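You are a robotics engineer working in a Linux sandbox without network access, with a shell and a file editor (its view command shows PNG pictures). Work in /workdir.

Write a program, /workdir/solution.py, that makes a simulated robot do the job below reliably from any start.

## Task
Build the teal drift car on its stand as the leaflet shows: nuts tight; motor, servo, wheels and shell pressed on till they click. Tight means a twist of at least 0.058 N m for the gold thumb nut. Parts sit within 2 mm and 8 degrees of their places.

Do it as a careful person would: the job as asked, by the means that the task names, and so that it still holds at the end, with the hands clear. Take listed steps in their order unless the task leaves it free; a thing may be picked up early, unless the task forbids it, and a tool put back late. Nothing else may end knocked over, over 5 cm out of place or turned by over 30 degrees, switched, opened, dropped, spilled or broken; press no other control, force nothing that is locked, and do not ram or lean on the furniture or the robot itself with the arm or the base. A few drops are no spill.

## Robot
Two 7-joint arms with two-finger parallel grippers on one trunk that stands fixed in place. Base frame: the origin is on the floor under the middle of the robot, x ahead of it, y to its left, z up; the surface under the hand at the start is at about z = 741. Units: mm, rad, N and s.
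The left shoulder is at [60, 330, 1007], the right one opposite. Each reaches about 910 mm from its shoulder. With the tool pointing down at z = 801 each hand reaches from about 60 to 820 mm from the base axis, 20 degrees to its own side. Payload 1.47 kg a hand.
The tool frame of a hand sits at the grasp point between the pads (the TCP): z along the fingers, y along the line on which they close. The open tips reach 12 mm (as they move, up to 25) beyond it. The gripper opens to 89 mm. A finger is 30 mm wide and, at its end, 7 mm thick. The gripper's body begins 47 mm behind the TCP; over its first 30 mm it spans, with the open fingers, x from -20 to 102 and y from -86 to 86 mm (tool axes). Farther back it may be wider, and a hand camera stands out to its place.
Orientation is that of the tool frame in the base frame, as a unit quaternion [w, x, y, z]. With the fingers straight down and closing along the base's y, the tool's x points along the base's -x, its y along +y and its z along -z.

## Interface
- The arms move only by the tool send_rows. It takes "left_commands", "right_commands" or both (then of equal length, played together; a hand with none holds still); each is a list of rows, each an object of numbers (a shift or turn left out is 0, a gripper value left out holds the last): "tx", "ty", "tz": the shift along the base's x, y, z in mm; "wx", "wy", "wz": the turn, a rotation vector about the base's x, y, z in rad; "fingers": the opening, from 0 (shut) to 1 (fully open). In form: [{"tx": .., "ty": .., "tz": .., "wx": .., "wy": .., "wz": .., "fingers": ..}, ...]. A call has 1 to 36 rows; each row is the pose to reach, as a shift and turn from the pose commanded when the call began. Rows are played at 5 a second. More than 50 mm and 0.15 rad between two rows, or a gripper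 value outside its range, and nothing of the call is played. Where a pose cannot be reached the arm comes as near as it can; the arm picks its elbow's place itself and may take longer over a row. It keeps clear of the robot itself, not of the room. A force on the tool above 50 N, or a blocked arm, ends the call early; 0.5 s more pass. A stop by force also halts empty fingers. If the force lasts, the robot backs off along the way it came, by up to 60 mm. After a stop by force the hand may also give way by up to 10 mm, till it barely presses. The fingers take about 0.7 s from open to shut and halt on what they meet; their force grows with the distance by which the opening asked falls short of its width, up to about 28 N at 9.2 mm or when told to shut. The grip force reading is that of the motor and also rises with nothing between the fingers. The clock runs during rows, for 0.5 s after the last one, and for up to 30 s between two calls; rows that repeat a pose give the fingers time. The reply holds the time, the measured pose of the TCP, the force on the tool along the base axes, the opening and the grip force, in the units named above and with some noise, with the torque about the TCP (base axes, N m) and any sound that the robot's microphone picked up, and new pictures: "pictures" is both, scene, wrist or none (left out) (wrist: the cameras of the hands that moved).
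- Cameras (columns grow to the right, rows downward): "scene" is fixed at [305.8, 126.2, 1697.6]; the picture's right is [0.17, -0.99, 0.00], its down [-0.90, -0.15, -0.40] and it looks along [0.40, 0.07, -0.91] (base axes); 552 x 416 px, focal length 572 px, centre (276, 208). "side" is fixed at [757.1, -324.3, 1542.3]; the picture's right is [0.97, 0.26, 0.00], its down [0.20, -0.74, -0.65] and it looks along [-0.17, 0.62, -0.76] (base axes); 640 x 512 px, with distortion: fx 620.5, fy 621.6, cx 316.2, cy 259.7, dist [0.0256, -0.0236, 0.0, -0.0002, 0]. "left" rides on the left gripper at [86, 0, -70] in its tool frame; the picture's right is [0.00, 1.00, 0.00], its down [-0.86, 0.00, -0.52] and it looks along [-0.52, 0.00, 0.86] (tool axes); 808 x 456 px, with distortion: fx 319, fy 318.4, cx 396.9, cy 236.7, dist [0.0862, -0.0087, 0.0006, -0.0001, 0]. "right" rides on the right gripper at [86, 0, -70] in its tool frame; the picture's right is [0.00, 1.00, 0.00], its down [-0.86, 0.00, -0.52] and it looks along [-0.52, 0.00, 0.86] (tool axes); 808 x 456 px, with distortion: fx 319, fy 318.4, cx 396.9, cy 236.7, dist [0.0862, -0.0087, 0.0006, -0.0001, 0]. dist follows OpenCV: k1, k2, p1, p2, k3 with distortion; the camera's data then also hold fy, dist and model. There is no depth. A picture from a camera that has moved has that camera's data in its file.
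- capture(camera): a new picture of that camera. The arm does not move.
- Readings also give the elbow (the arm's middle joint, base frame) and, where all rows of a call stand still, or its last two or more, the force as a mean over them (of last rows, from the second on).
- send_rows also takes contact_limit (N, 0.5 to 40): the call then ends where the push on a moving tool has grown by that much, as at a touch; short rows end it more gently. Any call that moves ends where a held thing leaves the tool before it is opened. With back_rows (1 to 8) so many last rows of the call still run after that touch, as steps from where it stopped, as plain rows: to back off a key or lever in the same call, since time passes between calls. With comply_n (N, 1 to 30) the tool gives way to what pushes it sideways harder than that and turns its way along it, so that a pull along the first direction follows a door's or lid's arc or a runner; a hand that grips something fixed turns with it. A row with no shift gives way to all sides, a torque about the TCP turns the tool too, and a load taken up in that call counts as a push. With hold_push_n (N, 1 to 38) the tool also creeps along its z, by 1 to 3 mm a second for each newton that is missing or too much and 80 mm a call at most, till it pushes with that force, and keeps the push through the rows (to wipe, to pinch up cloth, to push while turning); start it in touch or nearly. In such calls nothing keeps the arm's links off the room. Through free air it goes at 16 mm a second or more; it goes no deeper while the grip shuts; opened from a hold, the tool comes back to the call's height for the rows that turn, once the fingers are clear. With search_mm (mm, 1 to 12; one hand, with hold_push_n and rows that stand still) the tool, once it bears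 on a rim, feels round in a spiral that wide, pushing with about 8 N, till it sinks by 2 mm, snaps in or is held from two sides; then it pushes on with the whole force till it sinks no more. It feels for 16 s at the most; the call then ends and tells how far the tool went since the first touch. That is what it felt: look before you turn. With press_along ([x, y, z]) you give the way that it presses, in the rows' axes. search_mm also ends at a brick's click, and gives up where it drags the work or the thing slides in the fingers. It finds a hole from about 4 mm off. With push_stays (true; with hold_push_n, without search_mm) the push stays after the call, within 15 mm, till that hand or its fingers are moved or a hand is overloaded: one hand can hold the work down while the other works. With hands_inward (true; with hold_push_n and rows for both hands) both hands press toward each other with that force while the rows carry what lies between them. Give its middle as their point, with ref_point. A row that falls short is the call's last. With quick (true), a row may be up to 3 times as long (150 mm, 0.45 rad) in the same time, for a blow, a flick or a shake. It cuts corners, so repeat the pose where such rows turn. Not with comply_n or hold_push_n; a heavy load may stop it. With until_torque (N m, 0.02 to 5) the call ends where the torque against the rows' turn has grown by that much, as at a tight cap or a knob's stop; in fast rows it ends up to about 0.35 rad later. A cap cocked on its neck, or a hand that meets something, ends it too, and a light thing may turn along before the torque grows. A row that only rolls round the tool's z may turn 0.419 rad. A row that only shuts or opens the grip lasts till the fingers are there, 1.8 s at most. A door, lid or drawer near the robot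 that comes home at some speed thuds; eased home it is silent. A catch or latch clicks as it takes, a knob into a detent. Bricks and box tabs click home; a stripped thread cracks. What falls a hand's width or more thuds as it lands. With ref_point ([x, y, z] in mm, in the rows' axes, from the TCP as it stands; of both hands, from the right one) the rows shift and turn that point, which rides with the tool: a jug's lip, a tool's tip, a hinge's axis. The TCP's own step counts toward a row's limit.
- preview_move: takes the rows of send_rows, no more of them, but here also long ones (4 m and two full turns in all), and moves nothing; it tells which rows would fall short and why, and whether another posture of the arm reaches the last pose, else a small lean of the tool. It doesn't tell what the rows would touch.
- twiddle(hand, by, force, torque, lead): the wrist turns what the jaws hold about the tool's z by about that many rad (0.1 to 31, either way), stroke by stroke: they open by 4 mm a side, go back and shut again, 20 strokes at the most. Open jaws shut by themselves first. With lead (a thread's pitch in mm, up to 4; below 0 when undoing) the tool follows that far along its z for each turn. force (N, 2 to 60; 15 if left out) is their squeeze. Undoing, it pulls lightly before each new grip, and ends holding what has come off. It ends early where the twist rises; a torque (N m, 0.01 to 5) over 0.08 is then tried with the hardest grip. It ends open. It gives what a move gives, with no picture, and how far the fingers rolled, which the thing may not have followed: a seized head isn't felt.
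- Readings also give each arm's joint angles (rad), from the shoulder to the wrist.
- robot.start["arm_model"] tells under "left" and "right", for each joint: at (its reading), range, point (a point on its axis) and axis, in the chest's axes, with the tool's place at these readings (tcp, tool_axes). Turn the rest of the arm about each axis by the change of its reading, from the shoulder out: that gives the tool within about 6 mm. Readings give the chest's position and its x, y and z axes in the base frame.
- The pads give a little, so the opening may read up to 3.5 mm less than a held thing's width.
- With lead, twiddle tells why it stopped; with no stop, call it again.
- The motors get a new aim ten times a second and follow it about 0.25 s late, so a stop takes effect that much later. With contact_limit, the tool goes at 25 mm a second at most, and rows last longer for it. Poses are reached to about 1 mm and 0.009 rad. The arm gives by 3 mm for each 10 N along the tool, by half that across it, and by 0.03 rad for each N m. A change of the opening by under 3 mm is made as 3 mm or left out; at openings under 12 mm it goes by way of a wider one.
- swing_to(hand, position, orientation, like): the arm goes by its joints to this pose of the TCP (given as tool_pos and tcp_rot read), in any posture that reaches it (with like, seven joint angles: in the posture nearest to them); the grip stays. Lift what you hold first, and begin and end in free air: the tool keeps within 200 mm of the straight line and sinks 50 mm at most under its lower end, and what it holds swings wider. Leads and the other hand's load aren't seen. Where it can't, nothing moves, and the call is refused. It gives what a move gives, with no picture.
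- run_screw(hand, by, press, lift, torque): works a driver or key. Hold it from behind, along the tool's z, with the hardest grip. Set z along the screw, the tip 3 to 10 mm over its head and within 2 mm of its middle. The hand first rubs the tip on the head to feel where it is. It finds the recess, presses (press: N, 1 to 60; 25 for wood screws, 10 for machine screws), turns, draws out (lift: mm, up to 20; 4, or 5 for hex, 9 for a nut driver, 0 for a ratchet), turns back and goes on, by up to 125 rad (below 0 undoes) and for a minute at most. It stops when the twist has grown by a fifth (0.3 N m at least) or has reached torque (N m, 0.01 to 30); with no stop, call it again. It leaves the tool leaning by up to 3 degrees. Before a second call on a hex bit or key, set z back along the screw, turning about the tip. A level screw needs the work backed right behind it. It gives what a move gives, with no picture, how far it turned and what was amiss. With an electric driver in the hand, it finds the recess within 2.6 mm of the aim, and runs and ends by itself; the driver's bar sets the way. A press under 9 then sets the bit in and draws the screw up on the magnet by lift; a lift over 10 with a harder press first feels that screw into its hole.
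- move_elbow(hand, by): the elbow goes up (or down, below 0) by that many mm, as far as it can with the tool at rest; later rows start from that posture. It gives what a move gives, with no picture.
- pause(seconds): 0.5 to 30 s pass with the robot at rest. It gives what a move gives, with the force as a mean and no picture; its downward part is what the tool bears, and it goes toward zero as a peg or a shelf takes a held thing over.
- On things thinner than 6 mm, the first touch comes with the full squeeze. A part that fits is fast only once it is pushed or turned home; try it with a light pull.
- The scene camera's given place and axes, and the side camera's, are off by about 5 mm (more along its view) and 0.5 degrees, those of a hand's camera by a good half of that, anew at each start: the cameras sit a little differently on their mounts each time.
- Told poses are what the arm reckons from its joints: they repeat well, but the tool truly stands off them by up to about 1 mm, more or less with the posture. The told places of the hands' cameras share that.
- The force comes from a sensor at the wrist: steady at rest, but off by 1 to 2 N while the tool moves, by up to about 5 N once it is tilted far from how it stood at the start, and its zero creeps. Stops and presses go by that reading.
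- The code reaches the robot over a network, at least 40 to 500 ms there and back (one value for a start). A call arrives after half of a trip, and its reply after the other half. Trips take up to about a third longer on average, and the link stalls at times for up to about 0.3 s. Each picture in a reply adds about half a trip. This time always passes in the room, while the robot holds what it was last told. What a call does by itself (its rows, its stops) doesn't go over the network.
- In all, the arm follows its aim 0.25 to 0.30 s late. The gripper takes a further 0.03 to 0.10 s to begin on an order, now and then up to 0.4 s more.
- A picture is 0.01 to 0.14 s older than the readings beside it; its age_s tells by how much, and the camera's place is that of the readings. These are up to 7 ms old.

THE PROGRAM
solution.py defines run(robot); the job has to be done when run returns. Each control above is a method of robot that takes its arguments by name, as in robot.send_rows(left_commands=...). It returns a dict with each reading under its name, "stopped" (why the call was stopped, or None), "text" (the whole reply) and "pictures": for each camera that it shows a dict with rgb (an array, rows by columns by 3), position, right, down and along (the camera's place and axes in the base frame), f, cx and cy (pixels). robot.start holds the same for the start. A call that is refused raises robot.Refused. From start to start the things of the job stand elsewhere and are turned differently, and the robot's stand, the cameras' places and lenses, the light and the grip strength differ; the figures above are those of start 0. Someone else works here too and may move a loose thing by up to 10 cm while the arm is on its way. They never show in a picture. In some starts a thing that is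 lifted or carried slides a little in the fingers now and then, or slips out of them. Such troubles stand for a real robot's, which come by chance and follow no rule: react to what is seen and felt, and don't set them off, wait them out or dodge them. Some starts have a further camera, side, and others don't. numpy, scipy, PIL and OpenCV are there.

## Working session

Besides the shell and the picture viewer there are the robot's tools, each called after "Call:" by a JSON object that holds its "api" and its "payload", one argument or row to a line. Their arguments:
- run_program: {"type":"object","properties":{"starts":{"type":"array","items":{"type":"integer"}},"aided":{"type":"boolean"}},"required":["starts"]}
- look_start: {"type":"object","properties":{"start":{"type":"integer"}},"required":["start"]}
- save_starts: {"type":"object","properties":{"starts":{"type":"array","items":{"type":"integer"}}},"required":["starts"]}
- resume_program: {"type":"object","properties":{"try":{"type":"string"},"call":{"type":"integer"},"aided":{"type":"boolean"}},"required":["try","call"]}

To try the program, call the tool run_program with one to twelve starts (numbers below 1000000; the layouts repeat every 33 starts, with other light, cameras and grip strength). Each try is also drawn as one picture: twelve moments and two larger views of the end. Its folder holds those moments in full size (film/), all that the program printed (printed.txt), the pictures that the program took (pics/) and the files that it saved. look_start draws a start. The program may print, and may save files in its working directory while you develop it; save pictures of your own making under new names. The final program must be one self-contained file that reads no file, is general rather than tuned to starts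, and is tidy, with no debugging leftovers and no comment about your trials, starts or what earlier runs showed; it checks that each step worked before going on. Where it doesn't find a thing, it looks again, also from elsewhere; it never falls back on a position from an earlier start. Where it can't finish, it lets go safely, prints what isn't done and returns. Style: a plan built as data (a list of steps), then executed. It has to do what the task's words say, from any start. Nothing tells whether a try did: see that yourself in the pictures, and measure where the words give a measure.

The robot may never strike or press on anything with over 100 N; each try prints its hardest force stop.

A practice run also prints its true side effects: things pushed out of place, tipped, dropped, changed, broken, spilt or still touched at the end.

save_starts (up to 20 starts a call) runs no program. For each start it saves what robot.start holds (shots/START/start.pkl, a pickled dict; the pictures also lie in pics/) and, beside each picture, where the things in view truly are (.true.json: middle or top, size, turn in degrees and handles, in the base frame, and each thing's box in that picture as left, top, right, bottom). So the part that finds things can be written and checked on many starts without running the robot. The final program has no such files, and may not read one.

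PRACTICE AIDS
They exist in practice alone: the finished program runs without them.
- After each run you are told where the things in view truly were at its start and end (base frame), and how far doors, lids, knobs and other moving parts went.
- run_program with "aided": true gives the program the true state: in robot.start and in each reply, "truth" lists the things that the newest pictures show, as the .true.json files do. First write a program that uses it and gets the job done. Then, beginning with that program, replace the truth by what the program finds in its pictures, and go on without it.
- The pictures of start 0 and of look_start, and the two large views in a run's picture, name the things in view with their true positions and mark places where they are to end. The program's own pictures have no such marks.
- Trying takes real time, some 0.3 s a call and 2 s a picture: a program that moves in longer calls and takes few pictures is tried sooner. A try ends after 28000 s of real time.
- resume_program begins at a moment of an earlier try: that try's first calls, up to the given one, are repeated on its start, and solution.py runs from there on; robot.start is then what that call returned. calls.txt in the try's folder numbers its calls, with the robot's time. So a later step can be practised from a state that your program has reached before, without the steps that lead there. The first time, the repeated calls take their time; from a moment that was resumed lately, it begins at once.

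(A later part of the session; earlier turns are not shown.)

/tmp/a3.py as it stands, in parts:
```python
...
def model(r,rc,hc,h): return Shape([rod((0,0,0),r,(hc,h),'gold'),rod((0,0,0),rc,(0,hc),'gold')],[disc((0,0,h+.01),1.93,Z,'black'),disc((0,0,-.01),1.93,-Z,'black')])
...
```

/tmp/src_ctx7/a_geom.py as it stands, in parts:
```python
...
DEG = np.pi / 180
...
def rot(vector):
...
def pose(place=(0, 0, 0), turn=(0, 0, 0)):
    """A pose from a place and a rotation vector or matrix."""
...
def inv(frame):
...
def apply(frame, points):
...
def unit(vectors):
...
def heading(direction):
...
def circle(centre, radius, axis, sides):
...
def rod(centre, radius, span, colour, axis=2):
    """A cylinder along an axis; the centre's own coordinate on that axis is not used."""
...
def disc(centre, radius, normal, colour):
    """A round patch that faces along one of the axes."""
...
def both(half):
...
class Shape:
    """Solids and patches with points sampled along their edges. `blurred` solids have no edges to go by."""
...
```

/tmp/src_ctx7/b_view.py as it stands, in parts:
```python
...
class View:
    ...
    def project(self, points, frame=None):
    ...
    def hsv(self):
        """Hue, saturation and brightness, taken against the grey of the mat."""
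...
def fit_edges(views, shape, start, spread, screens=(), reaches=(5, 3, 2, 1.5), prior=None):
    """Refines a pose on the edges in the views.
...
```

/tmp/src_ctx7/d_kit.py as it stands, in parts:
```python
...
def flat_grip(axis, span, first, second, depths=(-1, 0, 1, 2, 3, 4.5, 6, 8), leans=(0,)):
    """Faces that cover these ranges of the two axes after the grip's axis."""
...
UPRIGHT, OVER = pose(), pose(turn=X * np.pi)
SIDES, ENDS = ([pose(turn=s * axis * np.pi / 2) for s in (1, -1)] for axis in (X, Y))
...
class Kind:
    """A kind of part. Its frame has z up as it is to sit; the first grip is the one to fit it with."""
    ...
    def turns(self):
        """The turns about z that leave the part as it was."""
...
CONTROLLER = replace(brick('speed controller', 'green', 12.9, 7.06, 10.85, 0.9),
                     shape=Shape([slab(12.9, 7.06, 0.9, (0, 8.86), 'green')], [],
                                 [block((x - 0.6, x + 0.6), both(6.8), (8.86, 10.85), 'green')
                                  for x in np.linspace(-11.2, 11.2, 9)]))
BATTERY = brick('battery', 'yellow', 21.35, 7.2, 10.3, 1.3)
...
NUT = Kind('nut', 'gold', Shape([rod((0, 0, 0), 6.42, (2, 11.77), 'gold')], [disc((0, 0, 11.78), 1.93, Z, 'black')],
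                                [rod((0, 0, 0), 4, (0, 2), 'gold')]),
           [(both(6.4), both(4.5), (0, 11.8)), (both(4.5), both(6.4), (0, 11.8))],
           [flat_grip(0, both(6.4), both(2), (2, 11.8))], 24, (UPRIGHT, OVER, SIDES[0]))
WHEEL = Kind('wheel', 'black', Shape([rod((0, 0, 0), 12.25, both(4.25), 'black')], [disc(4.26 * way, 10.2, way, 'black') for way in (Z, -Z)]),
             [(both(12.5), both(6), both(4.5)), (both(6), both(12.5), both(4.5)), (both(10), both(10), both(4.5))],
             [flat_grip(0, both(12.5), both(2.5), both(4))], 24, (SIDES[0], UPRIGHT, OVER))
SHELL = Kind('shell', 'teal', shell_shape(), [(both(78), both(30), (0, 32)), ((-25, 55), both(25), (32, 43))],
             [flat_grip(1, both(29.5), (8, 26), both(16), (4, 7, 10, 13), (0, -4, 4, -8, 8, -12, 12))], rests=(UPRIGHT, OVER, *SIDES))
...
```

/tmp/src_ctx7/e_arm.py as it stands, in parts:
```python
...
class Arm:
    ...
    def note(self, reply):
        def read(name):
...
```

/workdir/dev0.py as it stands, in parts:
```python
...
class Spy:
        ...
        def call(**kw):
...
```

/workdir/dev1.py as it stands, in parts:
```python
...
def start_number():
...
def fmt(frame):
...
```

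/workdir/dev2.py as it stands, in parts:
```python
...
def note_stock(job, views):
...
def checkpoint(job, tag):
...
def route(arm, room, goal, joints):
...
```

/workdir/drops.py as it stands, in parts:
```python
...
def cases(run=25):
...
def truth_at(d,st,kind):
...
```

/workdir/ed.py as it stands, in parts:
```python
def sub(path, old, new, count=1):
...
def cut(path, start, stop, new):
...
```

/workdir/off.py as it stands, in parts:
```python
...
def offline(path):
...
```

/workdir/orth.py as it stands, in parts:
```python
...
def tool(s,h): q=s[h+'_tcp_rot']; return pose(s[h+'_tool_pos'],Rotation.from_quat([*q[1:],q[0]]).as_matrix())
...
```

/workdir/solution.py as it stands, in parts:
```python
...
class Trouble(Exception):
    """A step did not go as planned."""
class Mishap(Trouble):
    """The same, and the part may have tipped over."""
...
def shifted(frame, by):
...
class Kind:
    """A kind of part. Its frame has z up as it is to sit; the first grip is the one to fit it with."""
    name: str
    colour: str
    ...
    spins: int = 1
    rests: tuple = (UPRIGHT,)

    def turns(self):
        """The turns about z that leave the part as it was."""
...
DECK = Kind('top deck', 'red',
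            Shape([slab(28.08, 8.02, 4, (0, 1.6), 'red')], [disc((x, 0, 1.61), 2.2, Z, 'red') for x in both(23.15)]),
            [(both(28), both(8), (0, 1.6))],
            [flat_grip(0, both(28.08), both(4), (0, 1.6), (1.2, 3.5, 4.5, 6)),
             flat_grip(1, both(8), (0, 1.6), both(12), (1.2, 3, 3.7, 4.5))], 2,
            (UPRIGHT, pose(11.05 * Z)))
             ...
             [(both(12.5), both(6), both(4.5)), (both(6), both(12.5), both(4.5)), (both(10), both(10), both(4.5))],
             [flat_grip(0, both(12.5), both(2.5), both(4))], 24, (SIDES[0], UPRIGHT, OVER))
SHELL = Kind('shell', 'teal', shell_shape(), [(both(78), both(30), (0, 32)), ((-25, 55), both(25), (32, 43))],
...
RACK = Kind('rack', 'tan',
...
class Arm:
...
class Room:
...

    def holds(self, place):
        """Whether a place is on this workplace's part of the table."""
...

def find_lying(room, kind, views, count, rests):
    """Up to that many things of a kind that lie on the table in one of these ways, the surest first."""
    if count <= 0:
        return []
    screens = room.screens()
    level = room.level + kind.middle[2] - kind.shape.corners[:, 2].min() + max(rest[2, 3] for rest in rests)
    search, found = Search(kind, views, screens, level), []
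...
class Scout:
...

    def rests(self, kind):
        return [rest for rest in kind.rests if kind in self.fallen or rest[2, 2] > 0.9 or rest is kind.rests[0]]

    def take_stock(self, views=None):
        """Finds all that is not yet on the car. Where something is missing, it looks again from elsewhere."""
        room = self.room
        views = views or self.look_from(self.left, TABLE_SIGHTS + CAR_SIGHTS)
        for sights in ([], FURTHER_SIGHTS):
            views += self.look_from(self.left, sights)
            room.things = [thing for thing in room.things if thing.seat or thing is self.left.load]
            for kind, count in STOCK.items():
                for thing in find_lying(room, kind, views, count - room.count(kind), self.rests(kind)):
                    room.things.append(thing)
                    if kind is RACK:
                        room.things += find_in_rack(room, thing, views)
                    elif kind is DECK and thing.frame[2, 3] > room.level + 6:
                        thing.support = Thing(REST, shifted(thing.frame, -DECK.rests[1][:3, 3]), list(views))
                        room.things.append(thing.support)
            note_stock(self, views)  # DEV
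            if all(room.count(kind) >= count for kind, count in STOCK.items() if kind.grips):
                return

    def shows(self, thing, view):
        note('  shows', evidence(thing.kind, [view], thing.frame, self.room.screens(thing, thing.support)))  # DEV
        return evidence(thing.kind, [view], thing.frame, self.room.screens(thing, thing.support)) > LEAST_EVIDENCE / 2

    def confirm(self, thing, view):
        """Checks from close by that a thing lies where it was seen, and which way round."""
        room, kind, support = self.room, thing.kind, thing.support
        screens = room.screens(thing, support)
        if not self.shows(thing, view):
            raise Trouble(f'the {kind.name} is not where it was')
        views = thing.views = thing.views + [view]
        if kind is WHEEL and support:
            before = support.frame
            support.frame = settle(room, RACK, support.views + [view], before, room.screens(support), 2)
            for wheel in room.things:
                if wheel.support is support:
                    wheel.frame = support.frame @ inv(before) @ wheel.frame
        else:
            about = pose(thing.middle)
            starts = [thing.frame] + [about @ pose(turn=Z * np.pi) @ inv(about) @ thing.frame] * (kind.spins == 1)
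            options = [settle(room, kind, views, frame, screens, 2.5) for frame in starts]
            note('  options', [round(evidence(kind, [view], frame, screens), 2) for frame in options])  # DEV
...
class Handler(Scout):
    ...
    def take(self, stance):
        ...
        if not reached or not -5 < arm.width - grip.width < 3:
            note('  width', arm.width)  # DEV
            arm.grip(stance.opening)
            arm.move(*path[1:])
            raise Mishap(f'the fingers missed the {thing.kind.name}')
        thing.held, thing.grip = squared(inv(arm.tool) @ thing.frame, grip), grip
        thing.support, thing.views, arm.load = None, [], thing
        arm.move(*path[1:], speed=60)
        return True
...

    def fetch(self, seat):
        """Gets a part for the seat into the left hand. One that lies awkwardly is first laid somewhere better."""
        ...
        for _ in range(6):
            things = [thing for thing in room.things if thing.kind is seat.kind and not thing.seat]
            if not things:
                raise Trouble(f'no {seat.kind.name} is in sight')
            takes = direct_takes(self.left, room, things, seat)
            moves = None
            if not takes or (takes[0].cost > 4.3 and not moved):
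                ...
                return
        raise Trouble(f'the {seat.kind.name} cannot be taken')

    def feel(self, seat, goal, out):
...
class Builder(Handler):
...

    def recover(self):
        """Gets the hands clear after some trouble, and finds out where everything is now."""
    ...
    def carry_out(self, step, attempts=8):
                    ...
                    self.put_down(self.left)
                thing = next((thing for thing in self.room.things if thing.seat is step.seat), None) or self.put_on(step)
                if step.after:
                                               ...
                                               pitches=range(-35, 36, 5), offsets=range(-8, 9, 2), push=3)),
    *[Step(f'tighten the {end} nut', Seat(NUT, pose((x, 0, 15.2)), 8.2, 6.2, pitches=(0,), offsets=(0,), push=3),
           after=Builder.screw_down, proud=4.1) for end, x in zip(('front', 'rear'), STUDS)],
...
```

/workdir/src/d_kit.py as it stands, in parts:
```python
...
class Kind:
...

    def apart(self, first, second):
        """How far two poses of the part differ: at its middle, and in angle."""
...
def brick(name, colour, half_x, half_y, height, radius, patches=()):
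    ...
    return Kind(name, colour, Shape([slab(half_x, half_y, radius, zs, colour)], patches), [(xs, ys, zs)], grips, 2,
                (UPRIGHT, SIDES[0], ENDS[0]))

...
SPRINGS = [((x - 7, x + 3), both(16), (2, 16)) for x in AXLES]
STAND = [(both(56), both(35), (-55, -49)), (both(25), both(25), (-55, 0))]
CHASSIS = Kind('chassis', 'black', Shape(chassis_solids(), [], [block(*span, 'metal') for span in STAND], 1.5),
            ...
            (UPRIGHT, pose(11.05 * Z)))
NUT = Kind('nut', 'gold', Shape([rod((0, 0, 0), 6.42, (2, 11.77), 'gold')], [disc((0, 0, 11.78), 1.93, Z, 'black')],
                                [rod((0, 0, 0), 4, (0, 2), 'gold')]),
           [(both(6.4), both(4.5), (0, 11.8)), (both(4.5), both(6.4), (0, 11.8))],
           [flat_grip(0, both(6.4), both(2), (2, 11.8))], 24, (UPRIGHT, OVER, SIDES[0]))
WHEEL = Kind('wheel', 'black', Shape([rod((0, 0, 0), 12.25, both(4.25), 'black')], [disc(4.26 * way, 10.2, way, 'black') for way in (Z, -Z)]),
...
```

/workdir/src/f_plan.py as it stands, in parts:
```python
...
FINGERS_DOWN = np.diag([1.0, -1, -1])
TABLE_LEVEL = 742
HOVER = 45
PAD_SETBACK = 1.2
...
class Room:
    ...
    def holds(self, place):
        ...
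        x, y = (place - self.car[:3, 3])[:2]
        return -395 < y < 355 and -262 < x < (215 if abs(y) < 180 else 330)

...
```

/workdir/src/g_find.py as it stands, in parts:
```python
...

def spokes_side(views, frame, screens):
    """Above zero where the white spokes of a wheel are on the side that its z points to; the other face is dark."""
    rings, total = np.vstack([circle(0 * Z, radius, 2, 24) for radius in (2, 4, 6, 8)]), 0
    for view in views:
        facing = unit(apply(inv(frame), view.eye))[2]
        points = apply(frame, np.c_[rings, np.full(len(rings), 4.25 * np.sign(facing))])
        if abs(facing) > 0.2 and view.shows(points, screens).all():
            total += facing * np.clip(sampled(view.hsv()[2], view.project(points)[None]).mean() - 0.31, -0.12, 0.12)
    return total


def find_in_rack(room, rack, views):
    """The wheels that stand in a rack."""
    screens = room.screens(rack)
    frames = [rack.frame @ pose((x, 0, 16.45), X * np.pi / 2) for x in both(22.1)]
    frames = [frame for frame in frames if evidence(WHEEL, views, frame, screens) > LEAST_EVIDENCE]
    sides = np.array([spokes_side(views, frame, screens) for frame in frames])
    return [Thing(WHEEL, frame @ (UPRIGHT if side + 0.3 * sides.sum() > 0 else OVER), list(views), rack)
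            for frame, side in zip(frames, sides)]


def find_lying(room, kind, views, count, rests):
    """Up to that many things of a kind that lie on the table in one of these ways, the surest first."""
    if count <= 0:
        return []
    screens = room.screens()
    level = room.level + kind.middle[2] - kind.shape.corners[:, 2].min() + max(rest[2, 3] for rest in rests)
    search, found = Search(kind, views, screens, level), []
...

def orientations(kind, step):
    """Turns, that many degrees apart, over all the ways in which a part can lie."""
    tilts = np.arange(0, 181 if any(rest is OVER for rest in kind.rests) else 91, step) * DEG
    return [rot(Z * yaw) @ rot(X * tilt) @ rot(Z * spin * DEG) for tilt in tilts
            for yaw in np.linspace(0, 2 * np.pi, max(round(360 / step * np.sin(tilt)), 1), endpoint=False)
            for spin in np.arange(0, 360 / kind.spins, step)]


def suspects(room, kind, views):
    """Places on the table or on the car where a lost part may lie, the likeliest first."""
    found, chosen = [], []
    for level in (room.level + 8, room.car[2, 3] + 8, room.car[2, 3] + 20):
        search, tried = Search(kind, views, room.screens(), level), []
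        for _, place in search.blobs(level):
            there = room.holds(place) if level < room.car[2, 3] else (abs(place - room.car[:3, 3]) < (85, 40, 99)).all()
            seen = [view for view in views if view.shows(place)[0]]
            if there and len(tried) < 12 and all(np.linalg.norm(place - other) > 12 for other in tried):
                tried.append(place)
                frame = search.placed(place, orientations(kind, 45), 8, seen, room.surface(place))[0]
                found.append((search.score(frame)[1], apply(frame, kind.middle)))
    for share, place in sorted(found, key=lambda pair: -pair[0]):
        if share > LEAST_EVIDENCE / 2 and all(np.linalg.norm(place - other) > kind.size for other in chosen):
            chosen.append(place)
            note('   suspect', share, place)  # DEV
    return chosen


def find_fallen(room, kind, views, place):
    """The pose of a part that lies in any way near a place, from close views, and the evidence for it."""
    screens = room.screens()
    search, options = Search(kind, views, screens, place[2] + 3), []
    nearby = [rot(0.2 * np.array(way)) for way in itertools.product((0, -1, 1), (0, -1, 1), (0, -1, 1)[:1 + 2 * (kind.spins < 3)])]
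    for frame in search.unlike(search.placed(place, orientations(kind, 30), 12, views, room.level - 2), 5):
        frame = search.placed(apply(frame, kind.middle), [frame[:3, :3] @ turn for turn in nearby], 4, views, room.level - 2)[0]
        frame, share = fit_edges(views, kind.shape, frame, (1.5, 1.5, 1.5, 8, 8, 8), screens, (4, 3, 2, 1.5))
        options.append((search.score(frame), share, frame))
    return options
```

View /workdir/v/m.png

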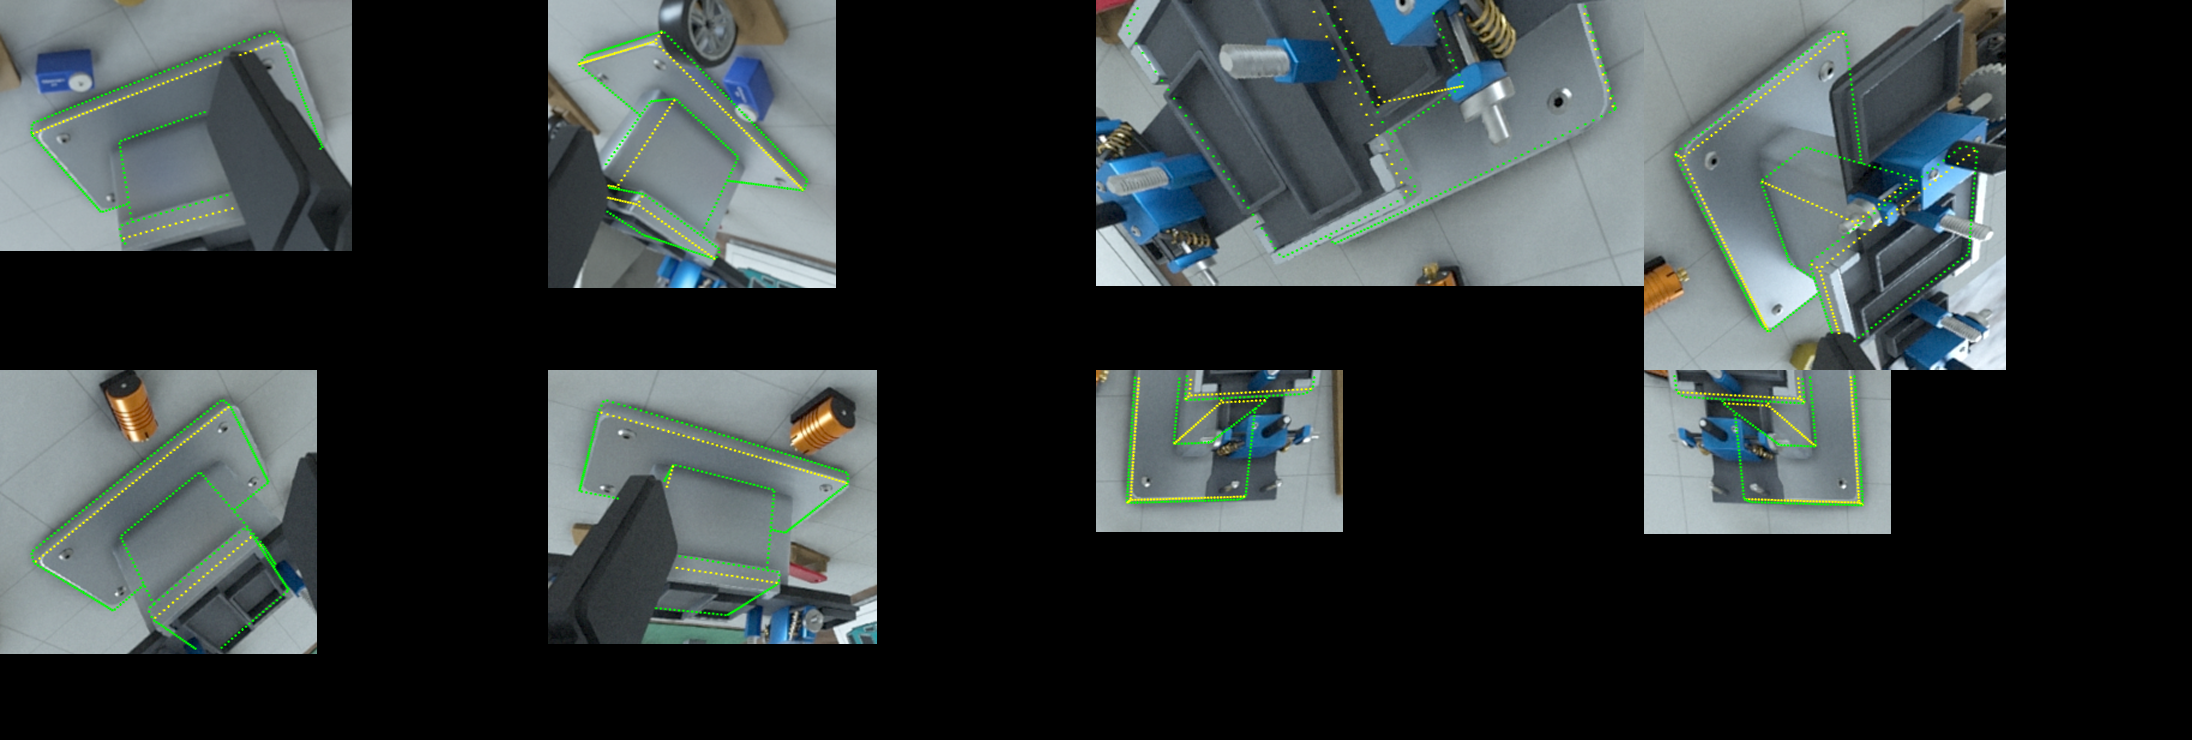

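```bash
cd /workdir && cat inj.py ed.py build.sh sim.py; grep -h "refused" runs/02*/notes.txt | sort | uniq -c | head; grep -h TROUBLE runs/02[23]*/notes.txt | sed 's/^\[[^]]*\] //' | sort | uniq -c | sort -rn
```

```text
DROPS = {35: (0, 2, 8, 12), 36: (1, 3, 9, 5), 37: (4, 6, 10, 2), 43: (3, 5, 11, 0), 44: (6, 8, 10, 1), 57: (2, 4, 9, 11)}
real_insert = Handler.insert


def dropping_insert(self, seat):
    k, arm = self.robot.step, self.left
    if k in dropping_insert.left:
        dropping_insert.left.remove(k)
        rng = np.random.default_rng(start_number() + k)
        tilt = 0 if k in (5, 12) else rng.choice([-1, 1]) * (0.25 if k > 7 else 0.9)
        arm.move(shifted(arm.aim, 25 * Z * (abs(tilt) > 0.5) + X * -10))
        place = arm.aim @ pose(Z * 22)
        goal = place @ pose(turn=Y * tilt) @ inv(place) @ arm.aim
        if self.room.obstacles().clearance(hand_spans(10, 60), goal[None])[0] < 3 or not np.isfinite(arm_costs(arm, self.room, goal[None], goal[None])[0][0]):
            goal = place @ pose(turn=-Y * tilt) @ inv(place) @ arm.aim
        if self.room.obstacles().clearance(hand_spans(10, 60), goal[None])[0] > 3:
            arm.move(goal)
        note('INJECTED DROP', seat.kind.name)
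        self.let_go(arm, 15)
        raise Mishap('injected drop')
    return real_insert(self, seat)


def experiment(robot):
    dropping_insert.left = list(DROPS.get(start_number(), ()))
    if dropping_insert.left:
        Handler.insert = dropping_insert
        PLAN[6].after = PLAN[7].after = None
    real_run(robot)
def sub(path, old, new, count=1):
    path = path if '/' in path or path.endswith('.py') else __import__('glob').glob(f'/workdir/src/{path}_*.py')[0]
    s=open(path).read()
    assert s.count(old)>=1, (path, old)
    assert count!=1 or s.count(old)==1, ('ambiguous', path, old)
    open(path,'w').write(s.replace(old,new,count))
def cut(path, start, stop, new):
    path = path if '/' in path or path.endswith('.py') else __import__('glob').glob(f'/workdir/src/{path}_*.py')[0]
    s=open(path).read(); a=s.index(start); b=s.index(stop,a+1) if stop else len(s)
    open(path,'w').write(s[:a]+new+s[b:])
#!/bin/bash
# build.sh [dev files...] -> solution.py
cd /workdir; cat src/*.py "$@" > solution.py
exec(open('off.py').read())
def setup(s):
    class R: start=pickle.load(open(f'/workdir/shots/{s}/start.pkl','rb'))
    job=Builder(R); job.room=true_room(s); return job
def describe(take):
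    g=take.grasp; grip=take.grip; loc=(grip.face.mean(0)-g[:3,3])@g[:3,:3]
    til=lambda T:np.degrees(np.arccos(min(1,-T[2,2])))
    return f"{take.arm.hand[0]}{take.cost:.1f}(ax{grip.axis} o{-loc[0]:.0f} d{tip_depth(grip.width)-loc[2]:.1f} t{til(take.path[0]):.0f})"
def play(job,steps=PLAN,verbose=False):
    room=job.room; out=[]
    def take(st):
        job.got=st
        if st.cost>4.3 or verbose: out.append('take '+describe(st))
        return True
    def relocate(t,l):
        k=t.thing.kind; r=max(k.rests,key=lambda r:r[2,:3]@l.frame[2,:3]); p=apply(l.frame,k.middle); fall=apply(l.frame,k.shape.corners)[:,2].min()-room.surface(p)
        lean=np.degrees(np.arccos(min(1,r[2,:3]@l.frame[2,:3])))
        if k is WHEEL and lean>5 and abs(l.frame[2,2])>.4: r=UPRIGHT if l.frame[2,2]>0 else OVER
        out.append(f'{t.thing.middle[:2].round()} reloc {describe(t)} -> {l.frame[:2,3].round()} {l.cost:.1f}'+(f' up{r[2,:3].round()} lean {lean:.0f} fall {fall:.0f} t{np.degrees(np.arccos(-l.path[0][2,2])):.0f}' if l.settles else ''))
        p[2]=room.surface(p); t.thing.frame=laid(k,r,p,0.3) if l.settles else l.frame; t.thing.support=None
    job.take,job.relocate=take,relocate
    for step in steps:
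        seat=step.seat; n=len(out); t0=time.time()
        try: job.fetch(seat); th=job.got.thing
        except Trouble as e:
            th=next((t for t in room.things if t.kind is seat.kind and not t.seat),None); out.append(f'**FAIL {e} {th and th.middle.round()}')
        if len(out)>n: out.insert(n,'| '+seat.kind.name[:5]); out.append(f'{time.time()-t0:.0f}s')
        if th: th.frame=room.car@seat.frame; th.seat=seat
    return ' '.join(out)
if __name__=='__main__':
  for s in map(int,sys.argv[1:]):
    t0=time.time(); job=setup(s); print('start',s,job.room.car[:2,3],play(job),f'[{time.time()-t0:.0f}s]',flush=True)
     23 TROUBLE the wheel cannot be taken
     15 TROUBLE injected drop
     12 TROUBLE the fingers missed the top deck
     11 TROUBLE the wheel does not find its seat
      9 TROUBLE no clear way for the arm
      8 TROUBLE the servo cannot be taken
      8 TROUBLE the nut cannot be taken
      8 TROUBLE the bumper cannot be taken
      6 TROUBLE the wheel does not click
      5 TROUBLE the part slipped out of the fingers
      3 TROUBLE there is no place to lay the wheel
      3 TROUBLE the wheel does not sit right
      3 TROUBLE the fingers missed the nut
      1 TROUBLE the wheel is not where it was
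      1 TROUBLE the servo is not where it was
      1 TROUBLE the nut does not sit right
      1 TROUBLE the nut does not find its seat
      1 TROUBLE the motor is not where it was
      1 TROUBLE stopped in row 7 (left hand): the arm was blocked (forearm on something outside)
      1 TROUBLE stopped in row 5 (left hand): the arm was blocked (forearm on something outside)
```

```bash
cd /workdir && cp -r src /tmp/src_ctx8 && cat > /tmp/e1.py <<'E'
exec(open('ed.py').read())
sub('d', "STAND = [(both(56), both(35), (-55, -49)), (both(25), both(25), (-55, 0))]",
 "STAND = [((-55, 58), both(35.5), (-55, -49)), ((-28, 32), both(11.5), (-49, 0)), ((-21.1, 25.1), both(29), (-5, 0))]")
sub('d', """NUT = Kind('nut', 'gold', Shape([rod((0, 0, 0), 6.42, (2, 11.77), 'gold')], [disc((0, 0, 11.78), 1.93, Z, 'black')],
                                [rod((0, 0, 0), 4, (0, 2), 'gold')]),
""", """NUT = Kind('nut', 'gold', Shape([rod((0, 0, 0), 6.4, (3, 11.77), 'gold'), rod((0, 0, 0), 4.75, (0, 3), 'gold')],
                                [disc((0, 0, 11.78), 1.93, Z, 'black'), disc((0, 0, -0.01), 1.93, -Z, 'black')]),
""")
sub('d', "[flat_grip(0, both(6.4), both(2), (2, 11.8))], 24", "[flat_grip(0, both(6.4), both(2), (3, 11.8))], 24")
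sub('d', "                (UPRIGHT, SIDES[0], ENDS[0]))", "                (UPRIGHT, OVER, SIDES[0], ENDS[0]))")
sub('d', """    def apart(self, first, second):""", """    def turned_over(self, frame):
        return frame @ pose(2 * self.middle, X * np.pi)

    def apart(self, first, second):""")
sub('f', "return -395 < y < 355 and -262 < x < (215 if abs(y) < 180 else 330)", "return -395 < y < 355 and NEAR_EDGE < place[0] and x < (215 if abs(y) < 180 else 330)")
sub('f', "TABLE_LEVEL = 742\n", "TABLE_LEVEL, NEAR_EDGE = 742, 300\n")
cut('g', "def spokes_side(", "def find_in_rack(", '''def spokes_side(views, frame, screens):
    """Above zero where the white spokes of a wheel are on the side that its z points to; the other face is dark."""
    rings, total = np.vstack([circle(0 * Z, radius, 2, 24) for radius in (2, 4, 6, 8)]), 0
    for view in views:
        facing = unit(apply(inv(frame), view.eye))[2]
        points = apply(frame, np.c_[rings, np.full(len(rings), 4.25 * np.sign(facing))])
        if abs(facing) > 0.2 and view.shows(points, screens).all():
            total += facing * np.clip(sampled(view.hsv()[2], view.project(points)[None]).mean() - 0.31, -0.12, 0.12)
    return total


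def pattern_side(kind, views, frame, screens):
    """The same for the fins or the print on top of a part whose bottom is plain."""
    half, total = np.ptp(kind.shape.corners, axis=0) / 2, 0
    x, y = np.meshgrid(np.arange(-0.75 * half[0], 0.75 * half[0], 0.3), np.linspace(-0.5, 0.5, 5) * half[1])
    for view, side in itertools.product(views, (1, -1)):
        face = np.stack([x, y, 0 * x + half[2] * (1 + side)], -1)
        facing, points = side * unit(apply(inv(frame), view.eye) - face.mean((0, 1)))[2], apply(frame, face)
        shown = view.shows(points.reshape(-1, 3), screens).reshape(x.shape)
        if facing > 0.25 and shown.mean() > 0.4:
            values = sampled(view.hsv()[2], view.project(points))
            contrast = abs(values - cv2.blur(values, (11, 1)))[shown].mean() / values[shown].mean()
            total += side * facing * np.clip(np.log(contrast / 0.022 + 1e-6), -1, 1)
    return total


''')
cut('g', "def orientations(", None, '''def orientations(kind, step):
    """Turns, that many degrees apart, over all the ways in which a part can lie and that differ in outline."""
    tilts = np.arange(0, 181 if kind.spins == 1 or kind is NUT else 91, step) * DEG
    return [rot(Z * yaw) @ rot(X * tilt) @ rot(Z * spin * DEG) for tilt in tilts
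            for yaw in np.linspace(0, 2 * np.pi, max(round(360 / step * np.sin(tilt)), 1), endpoint=False)
            for spin in np.arange(0, 360 / kind.spins, step)]


def suspects(room, kind, views):
    """Places on the table or on the car where a lost part may lie, the likeliest first."""
    found, chosen = [], []
    for level in (room.level + 8, room.car[2, 3] + 8, room.car[2, 3] + 20):
        search, tried = Search(kind, views, room.screens(), level), []
        for _, place in search.blobs(level):
            there = room.holds(place) if level < room.car[2, 3] else (abs(place - room.car[:3, 3]) < (85, 40, 99)).all()
            seen = [view for view in views if view.shows(place)[0]]
            if there and len(tried) < 12 and all(np.linalg.norm(place - other) > 12 for other in tried):
                tried.append(place)
                frame = search.placed(place, orientations(kind, 45), 8, seen, room.surface(place))[0]
                found.append((search.score(frame)[1], apply(frame, kind.middle)))
    for share, place in sorted(found, key=lambda pair: -pair[0]):
        if share > LEAST_EVIDENCE / 2 and all(np.linalg.norm(place - other) > kind.size for other in chosen):
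            chosen.append(place)
            note('   suspect', share, place)  # DEV
    return chosen


def laid_flat(room, thing):
    """The pose next to a thing's in which it lies flat on the table."""
    rest, frames = thing.rest(), thing.frame @ thing.kind.turns()
    turn = frames[np.argmax(frames[:, 2, :3] @ rest[2, :3]), :3, :3] @ rest[:3, :3].T
    return laid(thing.kind, rest, np.array([*thing.middle[:2], room.surface(thing.middle)]), heading(turn[:, 0]))


def find_fallen(room, kind, views, place):
    """The part that lies in any way near a place, from close views all round, and the evidence for it."""
    screens = room.screens()
    search, options = Search(kind, views, screens, place[2] + 3), []
    nearby = [rot(0.2 * np.array(way)) for way in itertools.product((0, -1, 1), (0, -1, 1), (0, -1, 1)[:1 + 2 * (kind.spins < 3)])]
    for frame in search.unlike(search.placed(place, orientations(kind, 30), 12, views, room.level - 2), 5):
        frame = search.placed(apply(frame, kind.middle), [frame[:3, :3] @ turn for turn in nearby], 4, views, room.level - 2)[0]
        for start in [frame] + [kind.turned_over(frame)] * (kind is NUT):
            frame, edges = fit_edges(views, kind.shape, start, (1.5, 1.5, 1.5, 8, 8, 8), screens, (4, 3, 2, 1.5))
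            options.append((search.score(frame)[0] * (1 + 0.3 * edges), frame))
    frame = max(options, key=lambda option: option[0])[1]
    if (spokes_side(views, frame, screens) if kind is WHEEL else
            pattern_side(kind, views, frame, screens) if kind in (CONTROLLER, BATTERY) else 0) < 0:
        frame = fit_edges(views, kind.shape, kind.turned_over(frame), (1, 1, 1, 4, 4, 4), screens, (3, 2, 1.5))[0]
    thing = Thing(kind, frame, list(views))
    flat = laid_flat(room, thing)
    distance, angle = kind.apart(frame, flat)
    if distance < 3 and angle < 12 * DEG:
        flat = settle(room, kind, views, flat, screens, 1.5)
        thing.frame = flat if search.score(flat)[0] > 0.93 * search.score(frame)[0] else frame
    return thing, search.score(thing.frame)[1]
''')
E
python3 /tmp/e1.py && cat > /tmp/a1.py <<'E'
exec(open('drops.py').read())
res=[]
for d,st,kind,sv,rd in cases()[int(sys.argv[1])::2]:
    if not rd or kind is SHELL: continue
    job,_=offline(st); t0=time.time()
    th,sh=find_fallen(job.room,kind,rd,rd[0].place)
    T=truth_at(d,st,kind); m=th.middle
    t=min(T,key=lambda t:np.linalg.norm(t['centre']-m)) if T else None
    print(d[-7:],kind.name[:6],m-t['centre'],'tilt',t['tilt'],round(np.degrees(np.arccos(th.frame[2,2]))),np.round(th.frame[2,:3],2),f'{sh:.2f} {time.time()-t0:.1f}s')
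E
(OMP_NUM_THREADS=1 python3 /tmp/a1.py 0 > /tmp/o0 & OMP_NUM_THREADS=1 python3 /tmp/a1.py 1 > /tmp/o1; wait); sort -k2,2 /tmp/o0 /tmp/o1
```

```text
_start2 batter [ 0.57  0.39 -0.05] tilt 90 90 [-0.  1. -0.] 0.62 4.9s
_start7 batter [-0.54 -0.1   0.54] tilt 90 90 [ 0.  1. -0.] 0.81 5.3s
start16 batter [-0.34 -0.33  1.39] tilt 0 0 [-0.  0.  1.] 0.74 5.1s
start18 batter [-1.19 -0.54  0.11] tilt 0 0 [ 0. -0.  1.] 0.79 4.4s
start27 batter [-0.73 -0.13  0.82] tilt 0 0 [ 0. -0.  1.] 0.63 4.8s
start30 batter [-0.15 -0.71  0.01] tilt 90 90 [ 0.  1. -0.] 0.74 4.6s
_start2 bumper [-0.16  0.46 -0.38] tilt 90 90 [ 0.  1. -0.] 0.88 4.2s
_start7 bumper [-0.76 -0.65  0.24] tilt 0 1 [0.   0.01 1.  ] 0.85 3.7s
start16 bumper [-0.08 -0.67  0.96] tilt 0 0 [ 0. -0.  1.] 0.87 4.0s
start18 bumper [ 0.1  -0.29  0.19] tilt 12 13 [ 0.16 -0.16  0.97] 0.85 3.9s
start27 bumper [-0.77 -1.03  0.4 ] tilt 9 9 [-0.15 -0.05  0.99] 0.87 3.9s
start30 bumper [-0.4  -0.54  0.18] tilt 5 6 [-0.05  0.1   0.99] 0.89 4.1s
_start2 motor [ 0.12  2.12 -0.7 ] tilt 16 18 [0.   0.31 0.95] 0.79 11.8s
_start7 motor [0.2  2.09 0.49] tilt 0 0 [0. 0. 1.] 0.57 11.1s
start16 motor [-1.19  1.43  0.76] tilt 93 89 [-0.02  1.    0.02] 0.66 11.9s
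start18 motor [-0.65  2.09  0.18] tilt 93 90 [-0.  1. -0.] 0.59 11.0s
start27 motor [-1.64 -1.48  0.34] tilt 93 90 [ 0.  1. -0.] 0.71 11.3s
start30 motor [-0.1  -2.74 -0.4 ] tilt 93 93 [-0.01 -1.   -0.05] 0.66 10.3s
_start2 nut [ 0.37  0.35 -0.75] tilt 90 90 [-0.  1. -0.] 0.80 1.7s
_start2 nut [-0.31  0.49 -0.84] tilt 90 91 [ 0.02 -1.   -0.03] 0.58 1.7s
_start7 nut [-0.14 -0.8  -0.53] tilt 90 90 [ 0.05  1.   -0.  ] 0.78 1.7s
_start7 nut [-0.45 -0.49 -0.26] tilt 90 90 [-0.  1. -0.] 0.80 1.6s
start16 nut [ 0.13 -0.58  0.2 ] tilt 90 90 [ 0.  1. -0.] 0.81 1.6s
start16 nut [-0.35 -0.98  1.42] tilt 22 22 [0.06 0.37 0.93] 0.69 1.6s
start18 nut [  8.76 174.56 -10.62] tilt 90 90 [-0. -1.  0.] 0.34 1.2s
start18 nut [-0.1   0.09 -0.59] tilt 90 90 [0. 1. 0.] 0.71 1.5s
start27 nut [-0.32 -0.7  -0.15] tilt 90 90 [0. 1. 0.] 0.77 1.6s
start27 nut [-0.62 -0.51 -0.31] tilt 90 90 [ 0.  1. -0.] 0.81 1.6s
start30 nut [-0.37 -0.12 -1.09] tilt 90 90 [-0.  1. -0.] 0.79 1.5s
start30 nut [-0.54 -0.68 -0.63] tilt 90 90 [0.01 1.   0.01] 0.66 1.8s
_start2 servo [ 0.06  0.37 -0.14] tilt 112 111 [-0.75  0.55 -0.36] 0.78 6.9s
_start7 servo [-0.62 -1.06  0.82] tilt 90 90 [-1. -0.  0.] 0.73 7.3s
start16 servo [ 0.11 -1.02  0.35] tilt 163 163 [ 0.29  0.04 -0.95] 0.83 6.5s
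start18 servo [-1.15 -0.63 -0.11] tilt 0 0 [-0.  0.  1.] 0.84 6.7s
start27 servo [-0.52 -0.72  0.47] tilt 0 0 [ 0. -0.  1.] 0.73 6.0s
start30 servo [-0.27 -0.83  0.27] tilt 90 90 [ 0. -1. -0.] 0.78 7.1s
_start2 speed  [-0.47 -0.32  0.25] tilt 0 0 [ 0. -0.  1.] 0.84 4.3s
_start7 speed  [-0.67 -0.15  0.9 ] tilt 90 90 [ 0.01  1.   -0.  ] 0.82 3.8s
start16 speed  [ 0.12 -0.73  1.29] tilt 180 180 [-0. -0. -1.] 0.88 4.1s
start18 speed  [-0.85 -0.18 -1.03] tilt 12 15 [0.23 0.14 0.96] 0.86 3.7s
start27 speed  [-0.86 -1.02  0.4 ] tilt 90 90 [ 1.    0.01 -0.  ] 0.73 3.7s
start30 speed  [ 0.2  -0.5   0.04] tilt 180 180 [-0. -0. -1.] 0.86 3.9s
_start2 top de [-0.22 -0.14 -0.02] tilt 180 1 [ 0.   -0.02  1.  ] 0.83 5.0s
_start7 top de [-0.35 -1.05 -0.1 ] tilt 171 10 [-0.14 -0.11  0.98] 0.84 4.7s
start16 top de [-0.11 -0.23  0.81] tilt 8 8 [ 0.13 -0.01  0.99] 0.86 4.7s
start18 top de [-0.79 -0.36 -0.52] tilt 90 90 [ 0.    1.   -0.01] 0.66 4.6s
start27 top de [-0.1   0.09  0.52] tilt 0 1 [-0.    0.01  1.  ] 0.86 4.9s
start27 wheel [  -1.13 -123.52   15.03] tilt 0 56 [0.   0.83 0.56] 0.30 1.2s
```

```bash
cd /workdir && cat > /tmp/e2.py <<'E'
exec(open('ed.py').read())
cut('h', "    def rests(self, kind):", "    def shows(self, thing, view):", '''    def take_stock(self, views=None):
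        """Finds all that is not yet on the car. Where something is missing, it looks again from elsewhere."""
        room, examined = self.room, []
        views = views or self.look_from(self.left, TABLE_SIGHTS + CAR_SIGHTS)
        for sights in ([], FURTHER_SIGHTS):
            views += self.look_from(self.left, sights)
            room.things = [thing for thing in room.things if thing.seat or thing is self.left.load]
            for kind, count in STOCK.items():
                for thing in find_lying(room, kind, views, count - room.count(kind)):
                    room.things.append(thing)
                    if kind is RACK:
                        room.things += find_in_rack(room, thing, views)
                    elif kind is DECK and thing.frame[2, 3] > room.level + 6:
                        thing.support = Thing(REST, shifted(thing.frame, -DECK.rests[1][:3, 3]), list(views))
                        room.things.append(thing.support)
            for kind in STOCK:
                if kind in self.fallen or (sights and kind.grips and room.count(kind) < STOCK[kind]):
                    self.find_strays(kind, views, examined)
            note_stock(self, views)  # DEV
            if all(room.count(kind) >= count for kind, count in STOCK.items() if kind.grips):
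                return

    def find_strays(self, kind, views, examined):
        """Looks from all round at the parts of a kind that may lie anyhow, then at places where a missing one may be.

        `examined` keeps the places looked at with their pictures, for the next call.
        """
        room = self.room

        def examine(place):
            near = next((near for at, near in examined if np.linalg.norm(at - place) < 10), None)
            if near is None:
                near = self.look_round(place, kind.size)
                examined.append((place, near))
            found = find_fallen(room, kind, near, place) if near else (None, 0)
            note('  examined', kind.name, place, found[0] and fmt(found[0].frame), found[1])  # DEV
            return found

        for thing in room.loose(kind):
            room.things.remove(thing)
            found, share = examine(thing.middle)
            if not found or (thing.support and evidence(kind, found.views, thing.frame, room.screens()) > max(0.85 * share, LEAST_EVIDENCE)):
                room.things.append(thing)
            elif share > kind.sure:
                room.things.append(found)
        for place in suspects(room, kind, views)[:4] if room.count(kind) < STOCK[kind] else ():
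            if room.count(kind) < STOCK[kind]:
                found, share = examine(place)
                room.things += [found] * (share > kind.sure)

''')
sub('h', "starts = [thing.frame] + [about @ pose(turn=Z * np.pi) @ inv(about) @ thing.frame] * (kind.spins == 1)",
 "starts = [thing.frame] + [about @ pose(turn=Z * np.pi) @ inv(about) @ thing.frame] * (kind.spins == 1 and kind not in self.fallen)")
sub('h', """            note('  width', arm.width)  # DEV
""", """            note('  width', arm.width)  # DEV
            room.missed.append(path[0])
""")
sub('h', """        thing.support, thing.views, arm.load = None, [], thing
""", """        thing.support, thing.views, arm.load, room.missed = None, [], thing, []
""")
sub('h', '''    def fetch(self, seat):''', '''    def shove(self, stance):
        """Pushes a thing aside, gently, with the shut fingers."""
        arm, path = stance.arm, stance.path
        note(' shove', arm.hand, fmt(path[3]), path[0][:3, 3], stance.cost)  # DEV
        self.make_ready(arm)
        arm.grip(0)
        self.travel(arm, path[-1], stance.joints)
        arm.look()
        arm.tare()
        if arm.move(path[4], path[3], speed=25, contact_limit=3):
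            arm.move(path[0], speed=20, contact_limit=3)
        note('  shoved', arm.tool[:3, 3], arm.force, arm.stopped and 'stop')  # DEV
        arm.move(*path[3:])
        self.room.missed = []

    def fetch(self, seat):''')
sub('h', "            things = [thing for thing in room.things if thing.kind is seat.kind and not thing.seat]\n",
 "            things = room.loose(seat.kind)\n")
sub('h', """            takes = direct_takes(self.left, room, things, seat)
""", """            if len(room.missed) > 2:
                break
            takes = direct_takes(self.left, room, things, seat)
""")
sub('h', """        raise Trouble(f'the {seat.kind.name} cannot be taken')
""", """        options = [stance for thing in things for stance in shoves(self.arms, room, thing)]
        room.missed = []
        if options:
            self.shove(min(options, key=lambda stance: stance.cost))
        raise Mishap(f'the {seat.kind.name} cannot be taken where it lies')
""")
sub('h', "        arm.move(*path[3:])\n        self.room.missed = []\n", "        arm.move(*path[3:])\n")
sub('h', "next((thing for thing in self.room.things if thing.seat is step.seat), None) or self.put_on(step)", "self.seated(step) or self.put_on(step)")
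sub('h', '''    def recover(self):''', '''    def seated(self, step):
        """The part that is on the step's seat, if any; one that was given up for lost may turn out to sit there."""
        room, seat = self.room, step.seat
        for thing, share in itertools.product(() if step.held else room.loose(seat.kind), (0, 0.5, 1)):
            distance, angle = seat.kind.apart(thing.frame, room.car @ shifted(seat.frame, share * step.proud * Z))
            if distance < 1.9 and angle < 7 * DEG:
                thing.seat, thing.frame = seat, room.car @ seat.frame
        return next((thing for thing in room.things if thing.seat is seat), None)

    def recover(self):''')
sub('h', "8.2, 6.2, pitches=(0,), offsets=(0,), push=3)", "8.2, 6.2, push=3)")
sub('f', '''    def holds(self, place):''', '''    def loose(self, kind):
        return [thing for thing in self.things if thing.kind is kind and not thing.seat and thing.held is None]

    def holds(self, place):''')
sub('g', '''def find_lying(room, kind, views, count, rests):
    """Up to that many things of a kind that lie on the table in one of these ways, the surest first."""
    if count <= 0:
        return []
    screens = room.screens()
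''', '''def find_lying(room, kind, views, count):
    """Up to that many things of a kind that lie on the table the right way up, the surest first."""
    if count <= 0:
        return []
    screens, rests = room.screens(), [rest for rest in kind.rests if rest[2, 2] > 0.9 or rest is kind.rests[0]]
''')
sub('d', "    rests: tuple = (UPRIGHT,)\n", "    rests: tuple = (UPRIGHT,)\n    sure: float = 0.45\n")
sub('d', '''the first grip is the one to fit it with."""''', '''the first grip is the one to fit it with.
    From close by, at least the share `sure` of its colours shows."""''')
sub('d', "24, (SIDES[0], UPRIGHT, OVER))", "24, (SIDES[0], UPRIGHT, OVER), 0.35)")
E
python3 /tmp/e2.py && cat > inj.py <<'E'


PLANS = {35: (8, 9, 10, 11), 36: (8, 9, 10, 11), 37: (8, 9, 10, 11), 43: (8, 9, 10, 11), 44: (8, 9, 10, 11), 57: (8, 9, 10, 11),
         38: (0, 1, 2), 41: (3, 4, 5), 45: (5, 6, 7), 48: (5, 6, 12), 49: (0, 1, 2), 51: (3, 4, 5)}
real_insert = Handler.insert


def dropping_insert(self, seat):
    k, arm, room, thing = self.robot.step, self.left, self.room, self.left.load
    if k in dropping_insert.left:
        dropping_insert.left.remove(k)
        rng = np.random.default_rng(start_number() * 20 + k)
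        mode = rng.choice(['lift', 'way', 'seat'], p=[0.4, 0.3, 0.3])
        options = seat_stances(arm, room, thing, seat, inv(thing.held)[None], np.zeros(1), thing.grip.width, least=-1)
        if options and mode != 'lift':
            stops = route(arm, room, options[0].path[-1], options[0].joints)
            if mode == 'way':
                f, q = stops[len(stops) // 2]
                for stop in stops[:len(stops) // 2]: arm.swing(*stop)
                q = arm.joints + rng.uniform(0.3, 0.8) * (q - arm.joints)
                arm.swing(arm.model.forward(q[None])[0][0], q)
            else:
                self.travel(arm, options[0].path[-1], options[0].joints)
        elif mode == 'lift':
            arm.move(shifted(arm.aim, rng.uniform(-25, 0) * Z + np.r_[rng.uniform(-3, 3, 2), 0]))
        place = arm.aim @ pose(Z * 22)
        goal = place @ pose(turn=Y * rng.uniform(-0.5, 0.5)) @ inv(place) @ arm.aim
        if room.obstacles().clearance(hand_spans(10, 70), goal[None])[0] > 3 and room.obstacles().clearance(seat.kind.spans, (goal @ thing.held)[None])[0] > 3 and np.isfinite(arm_costs(arm, room, goal[None], goal[None])[0][0]):
            arm.move(goal)
        note('INJECTED DROP', seat.kind.name, mode, (arm.tool @ thing.held)[:3, 3])
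        self.let_go(arm, 8)
        raise Mishap('injected drop')
    return real_insert(self, seat)


real_stock = Scout.take_stock


def kept_stock(self, views=None):
    real_stock(self, views); route.job = self
    checkpoint(self, f'stock{getattr(keep, "n", 0)}')


def experiment(robot):
    steps = PLANS[start_number()]
    dropping_insert.left = list(steps)
    Handler.insert, Scout.take_stock = dropping_insert, kept_stock
    PLAN[6].after = PLAN[7].after = None
    job = Builder(robot)
    for k in steps:
        if not job.carry_out(PLAN[k], 6):
            note('FAILED', PLAN[k].text); print('FAILED', PLAN[k].text)
            job.withdraw()
    job.withdraw()
E
./build.sh dev0.py dev1.py dev2.py inj.py && python3 -m pyflakes solution.py | head; python3 -c "exec(open('solution.py').read())"; (OMP_NUM_THREADS=1 timeout 500 python3 sim.py 21 19 23 9 2>&1 | cut -c1-900)
```

```text
start 21 [655. 125.] | motor [794. 398.] reloc l3.0(ax1 o0 d0.0 t10) -> [ 550. -105.] 4.7 2s | batte [589. 413.] reloc l3.1(ax1 o-0 d0.0 t10) -> [ 535. -105.] 4.7 3s | bumpe [809. 178.] reloc l2.9(ax1 o-0 d0.0 t10) -> [ 535. -105.] 4.3 4s [27s]
start 19 [655. 125.] | servo [735. 142.] reloc l7.2(ax0 o14 d6.0 t60) -> [505.  60.] 10.8 21s | speed [791. 112.] reloc l2.9(ax1 o5 d-0.0 t20) -> [520. 195.] 4.3 2s | nut [ 685. -194.] reloc r1.9(ax0 o-0 d4.5 t0) -> [ 505. -135.] 2.5 17s [58s]
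start 23 [655. 125.] | motor [734. 196.] reloc l1.2(ax1 o-0 d2.0 t0) -> [520.  90.] 2.9 1s | servo [787.  94.] reloc l2.6(ax1 o5 d1.0 t20) -> [505. 105.] 4.0 3s | bumpe [733. 100.] reloc r8.6(ax1 o10 d1.0 t60) -> [458. 101.] 12.4 up[0. 0. 1.] lean 58 fall 0 t2 31s [61s]
start 9 [655. 125.]  [22s]
python3.13: No module named pyflakes
```

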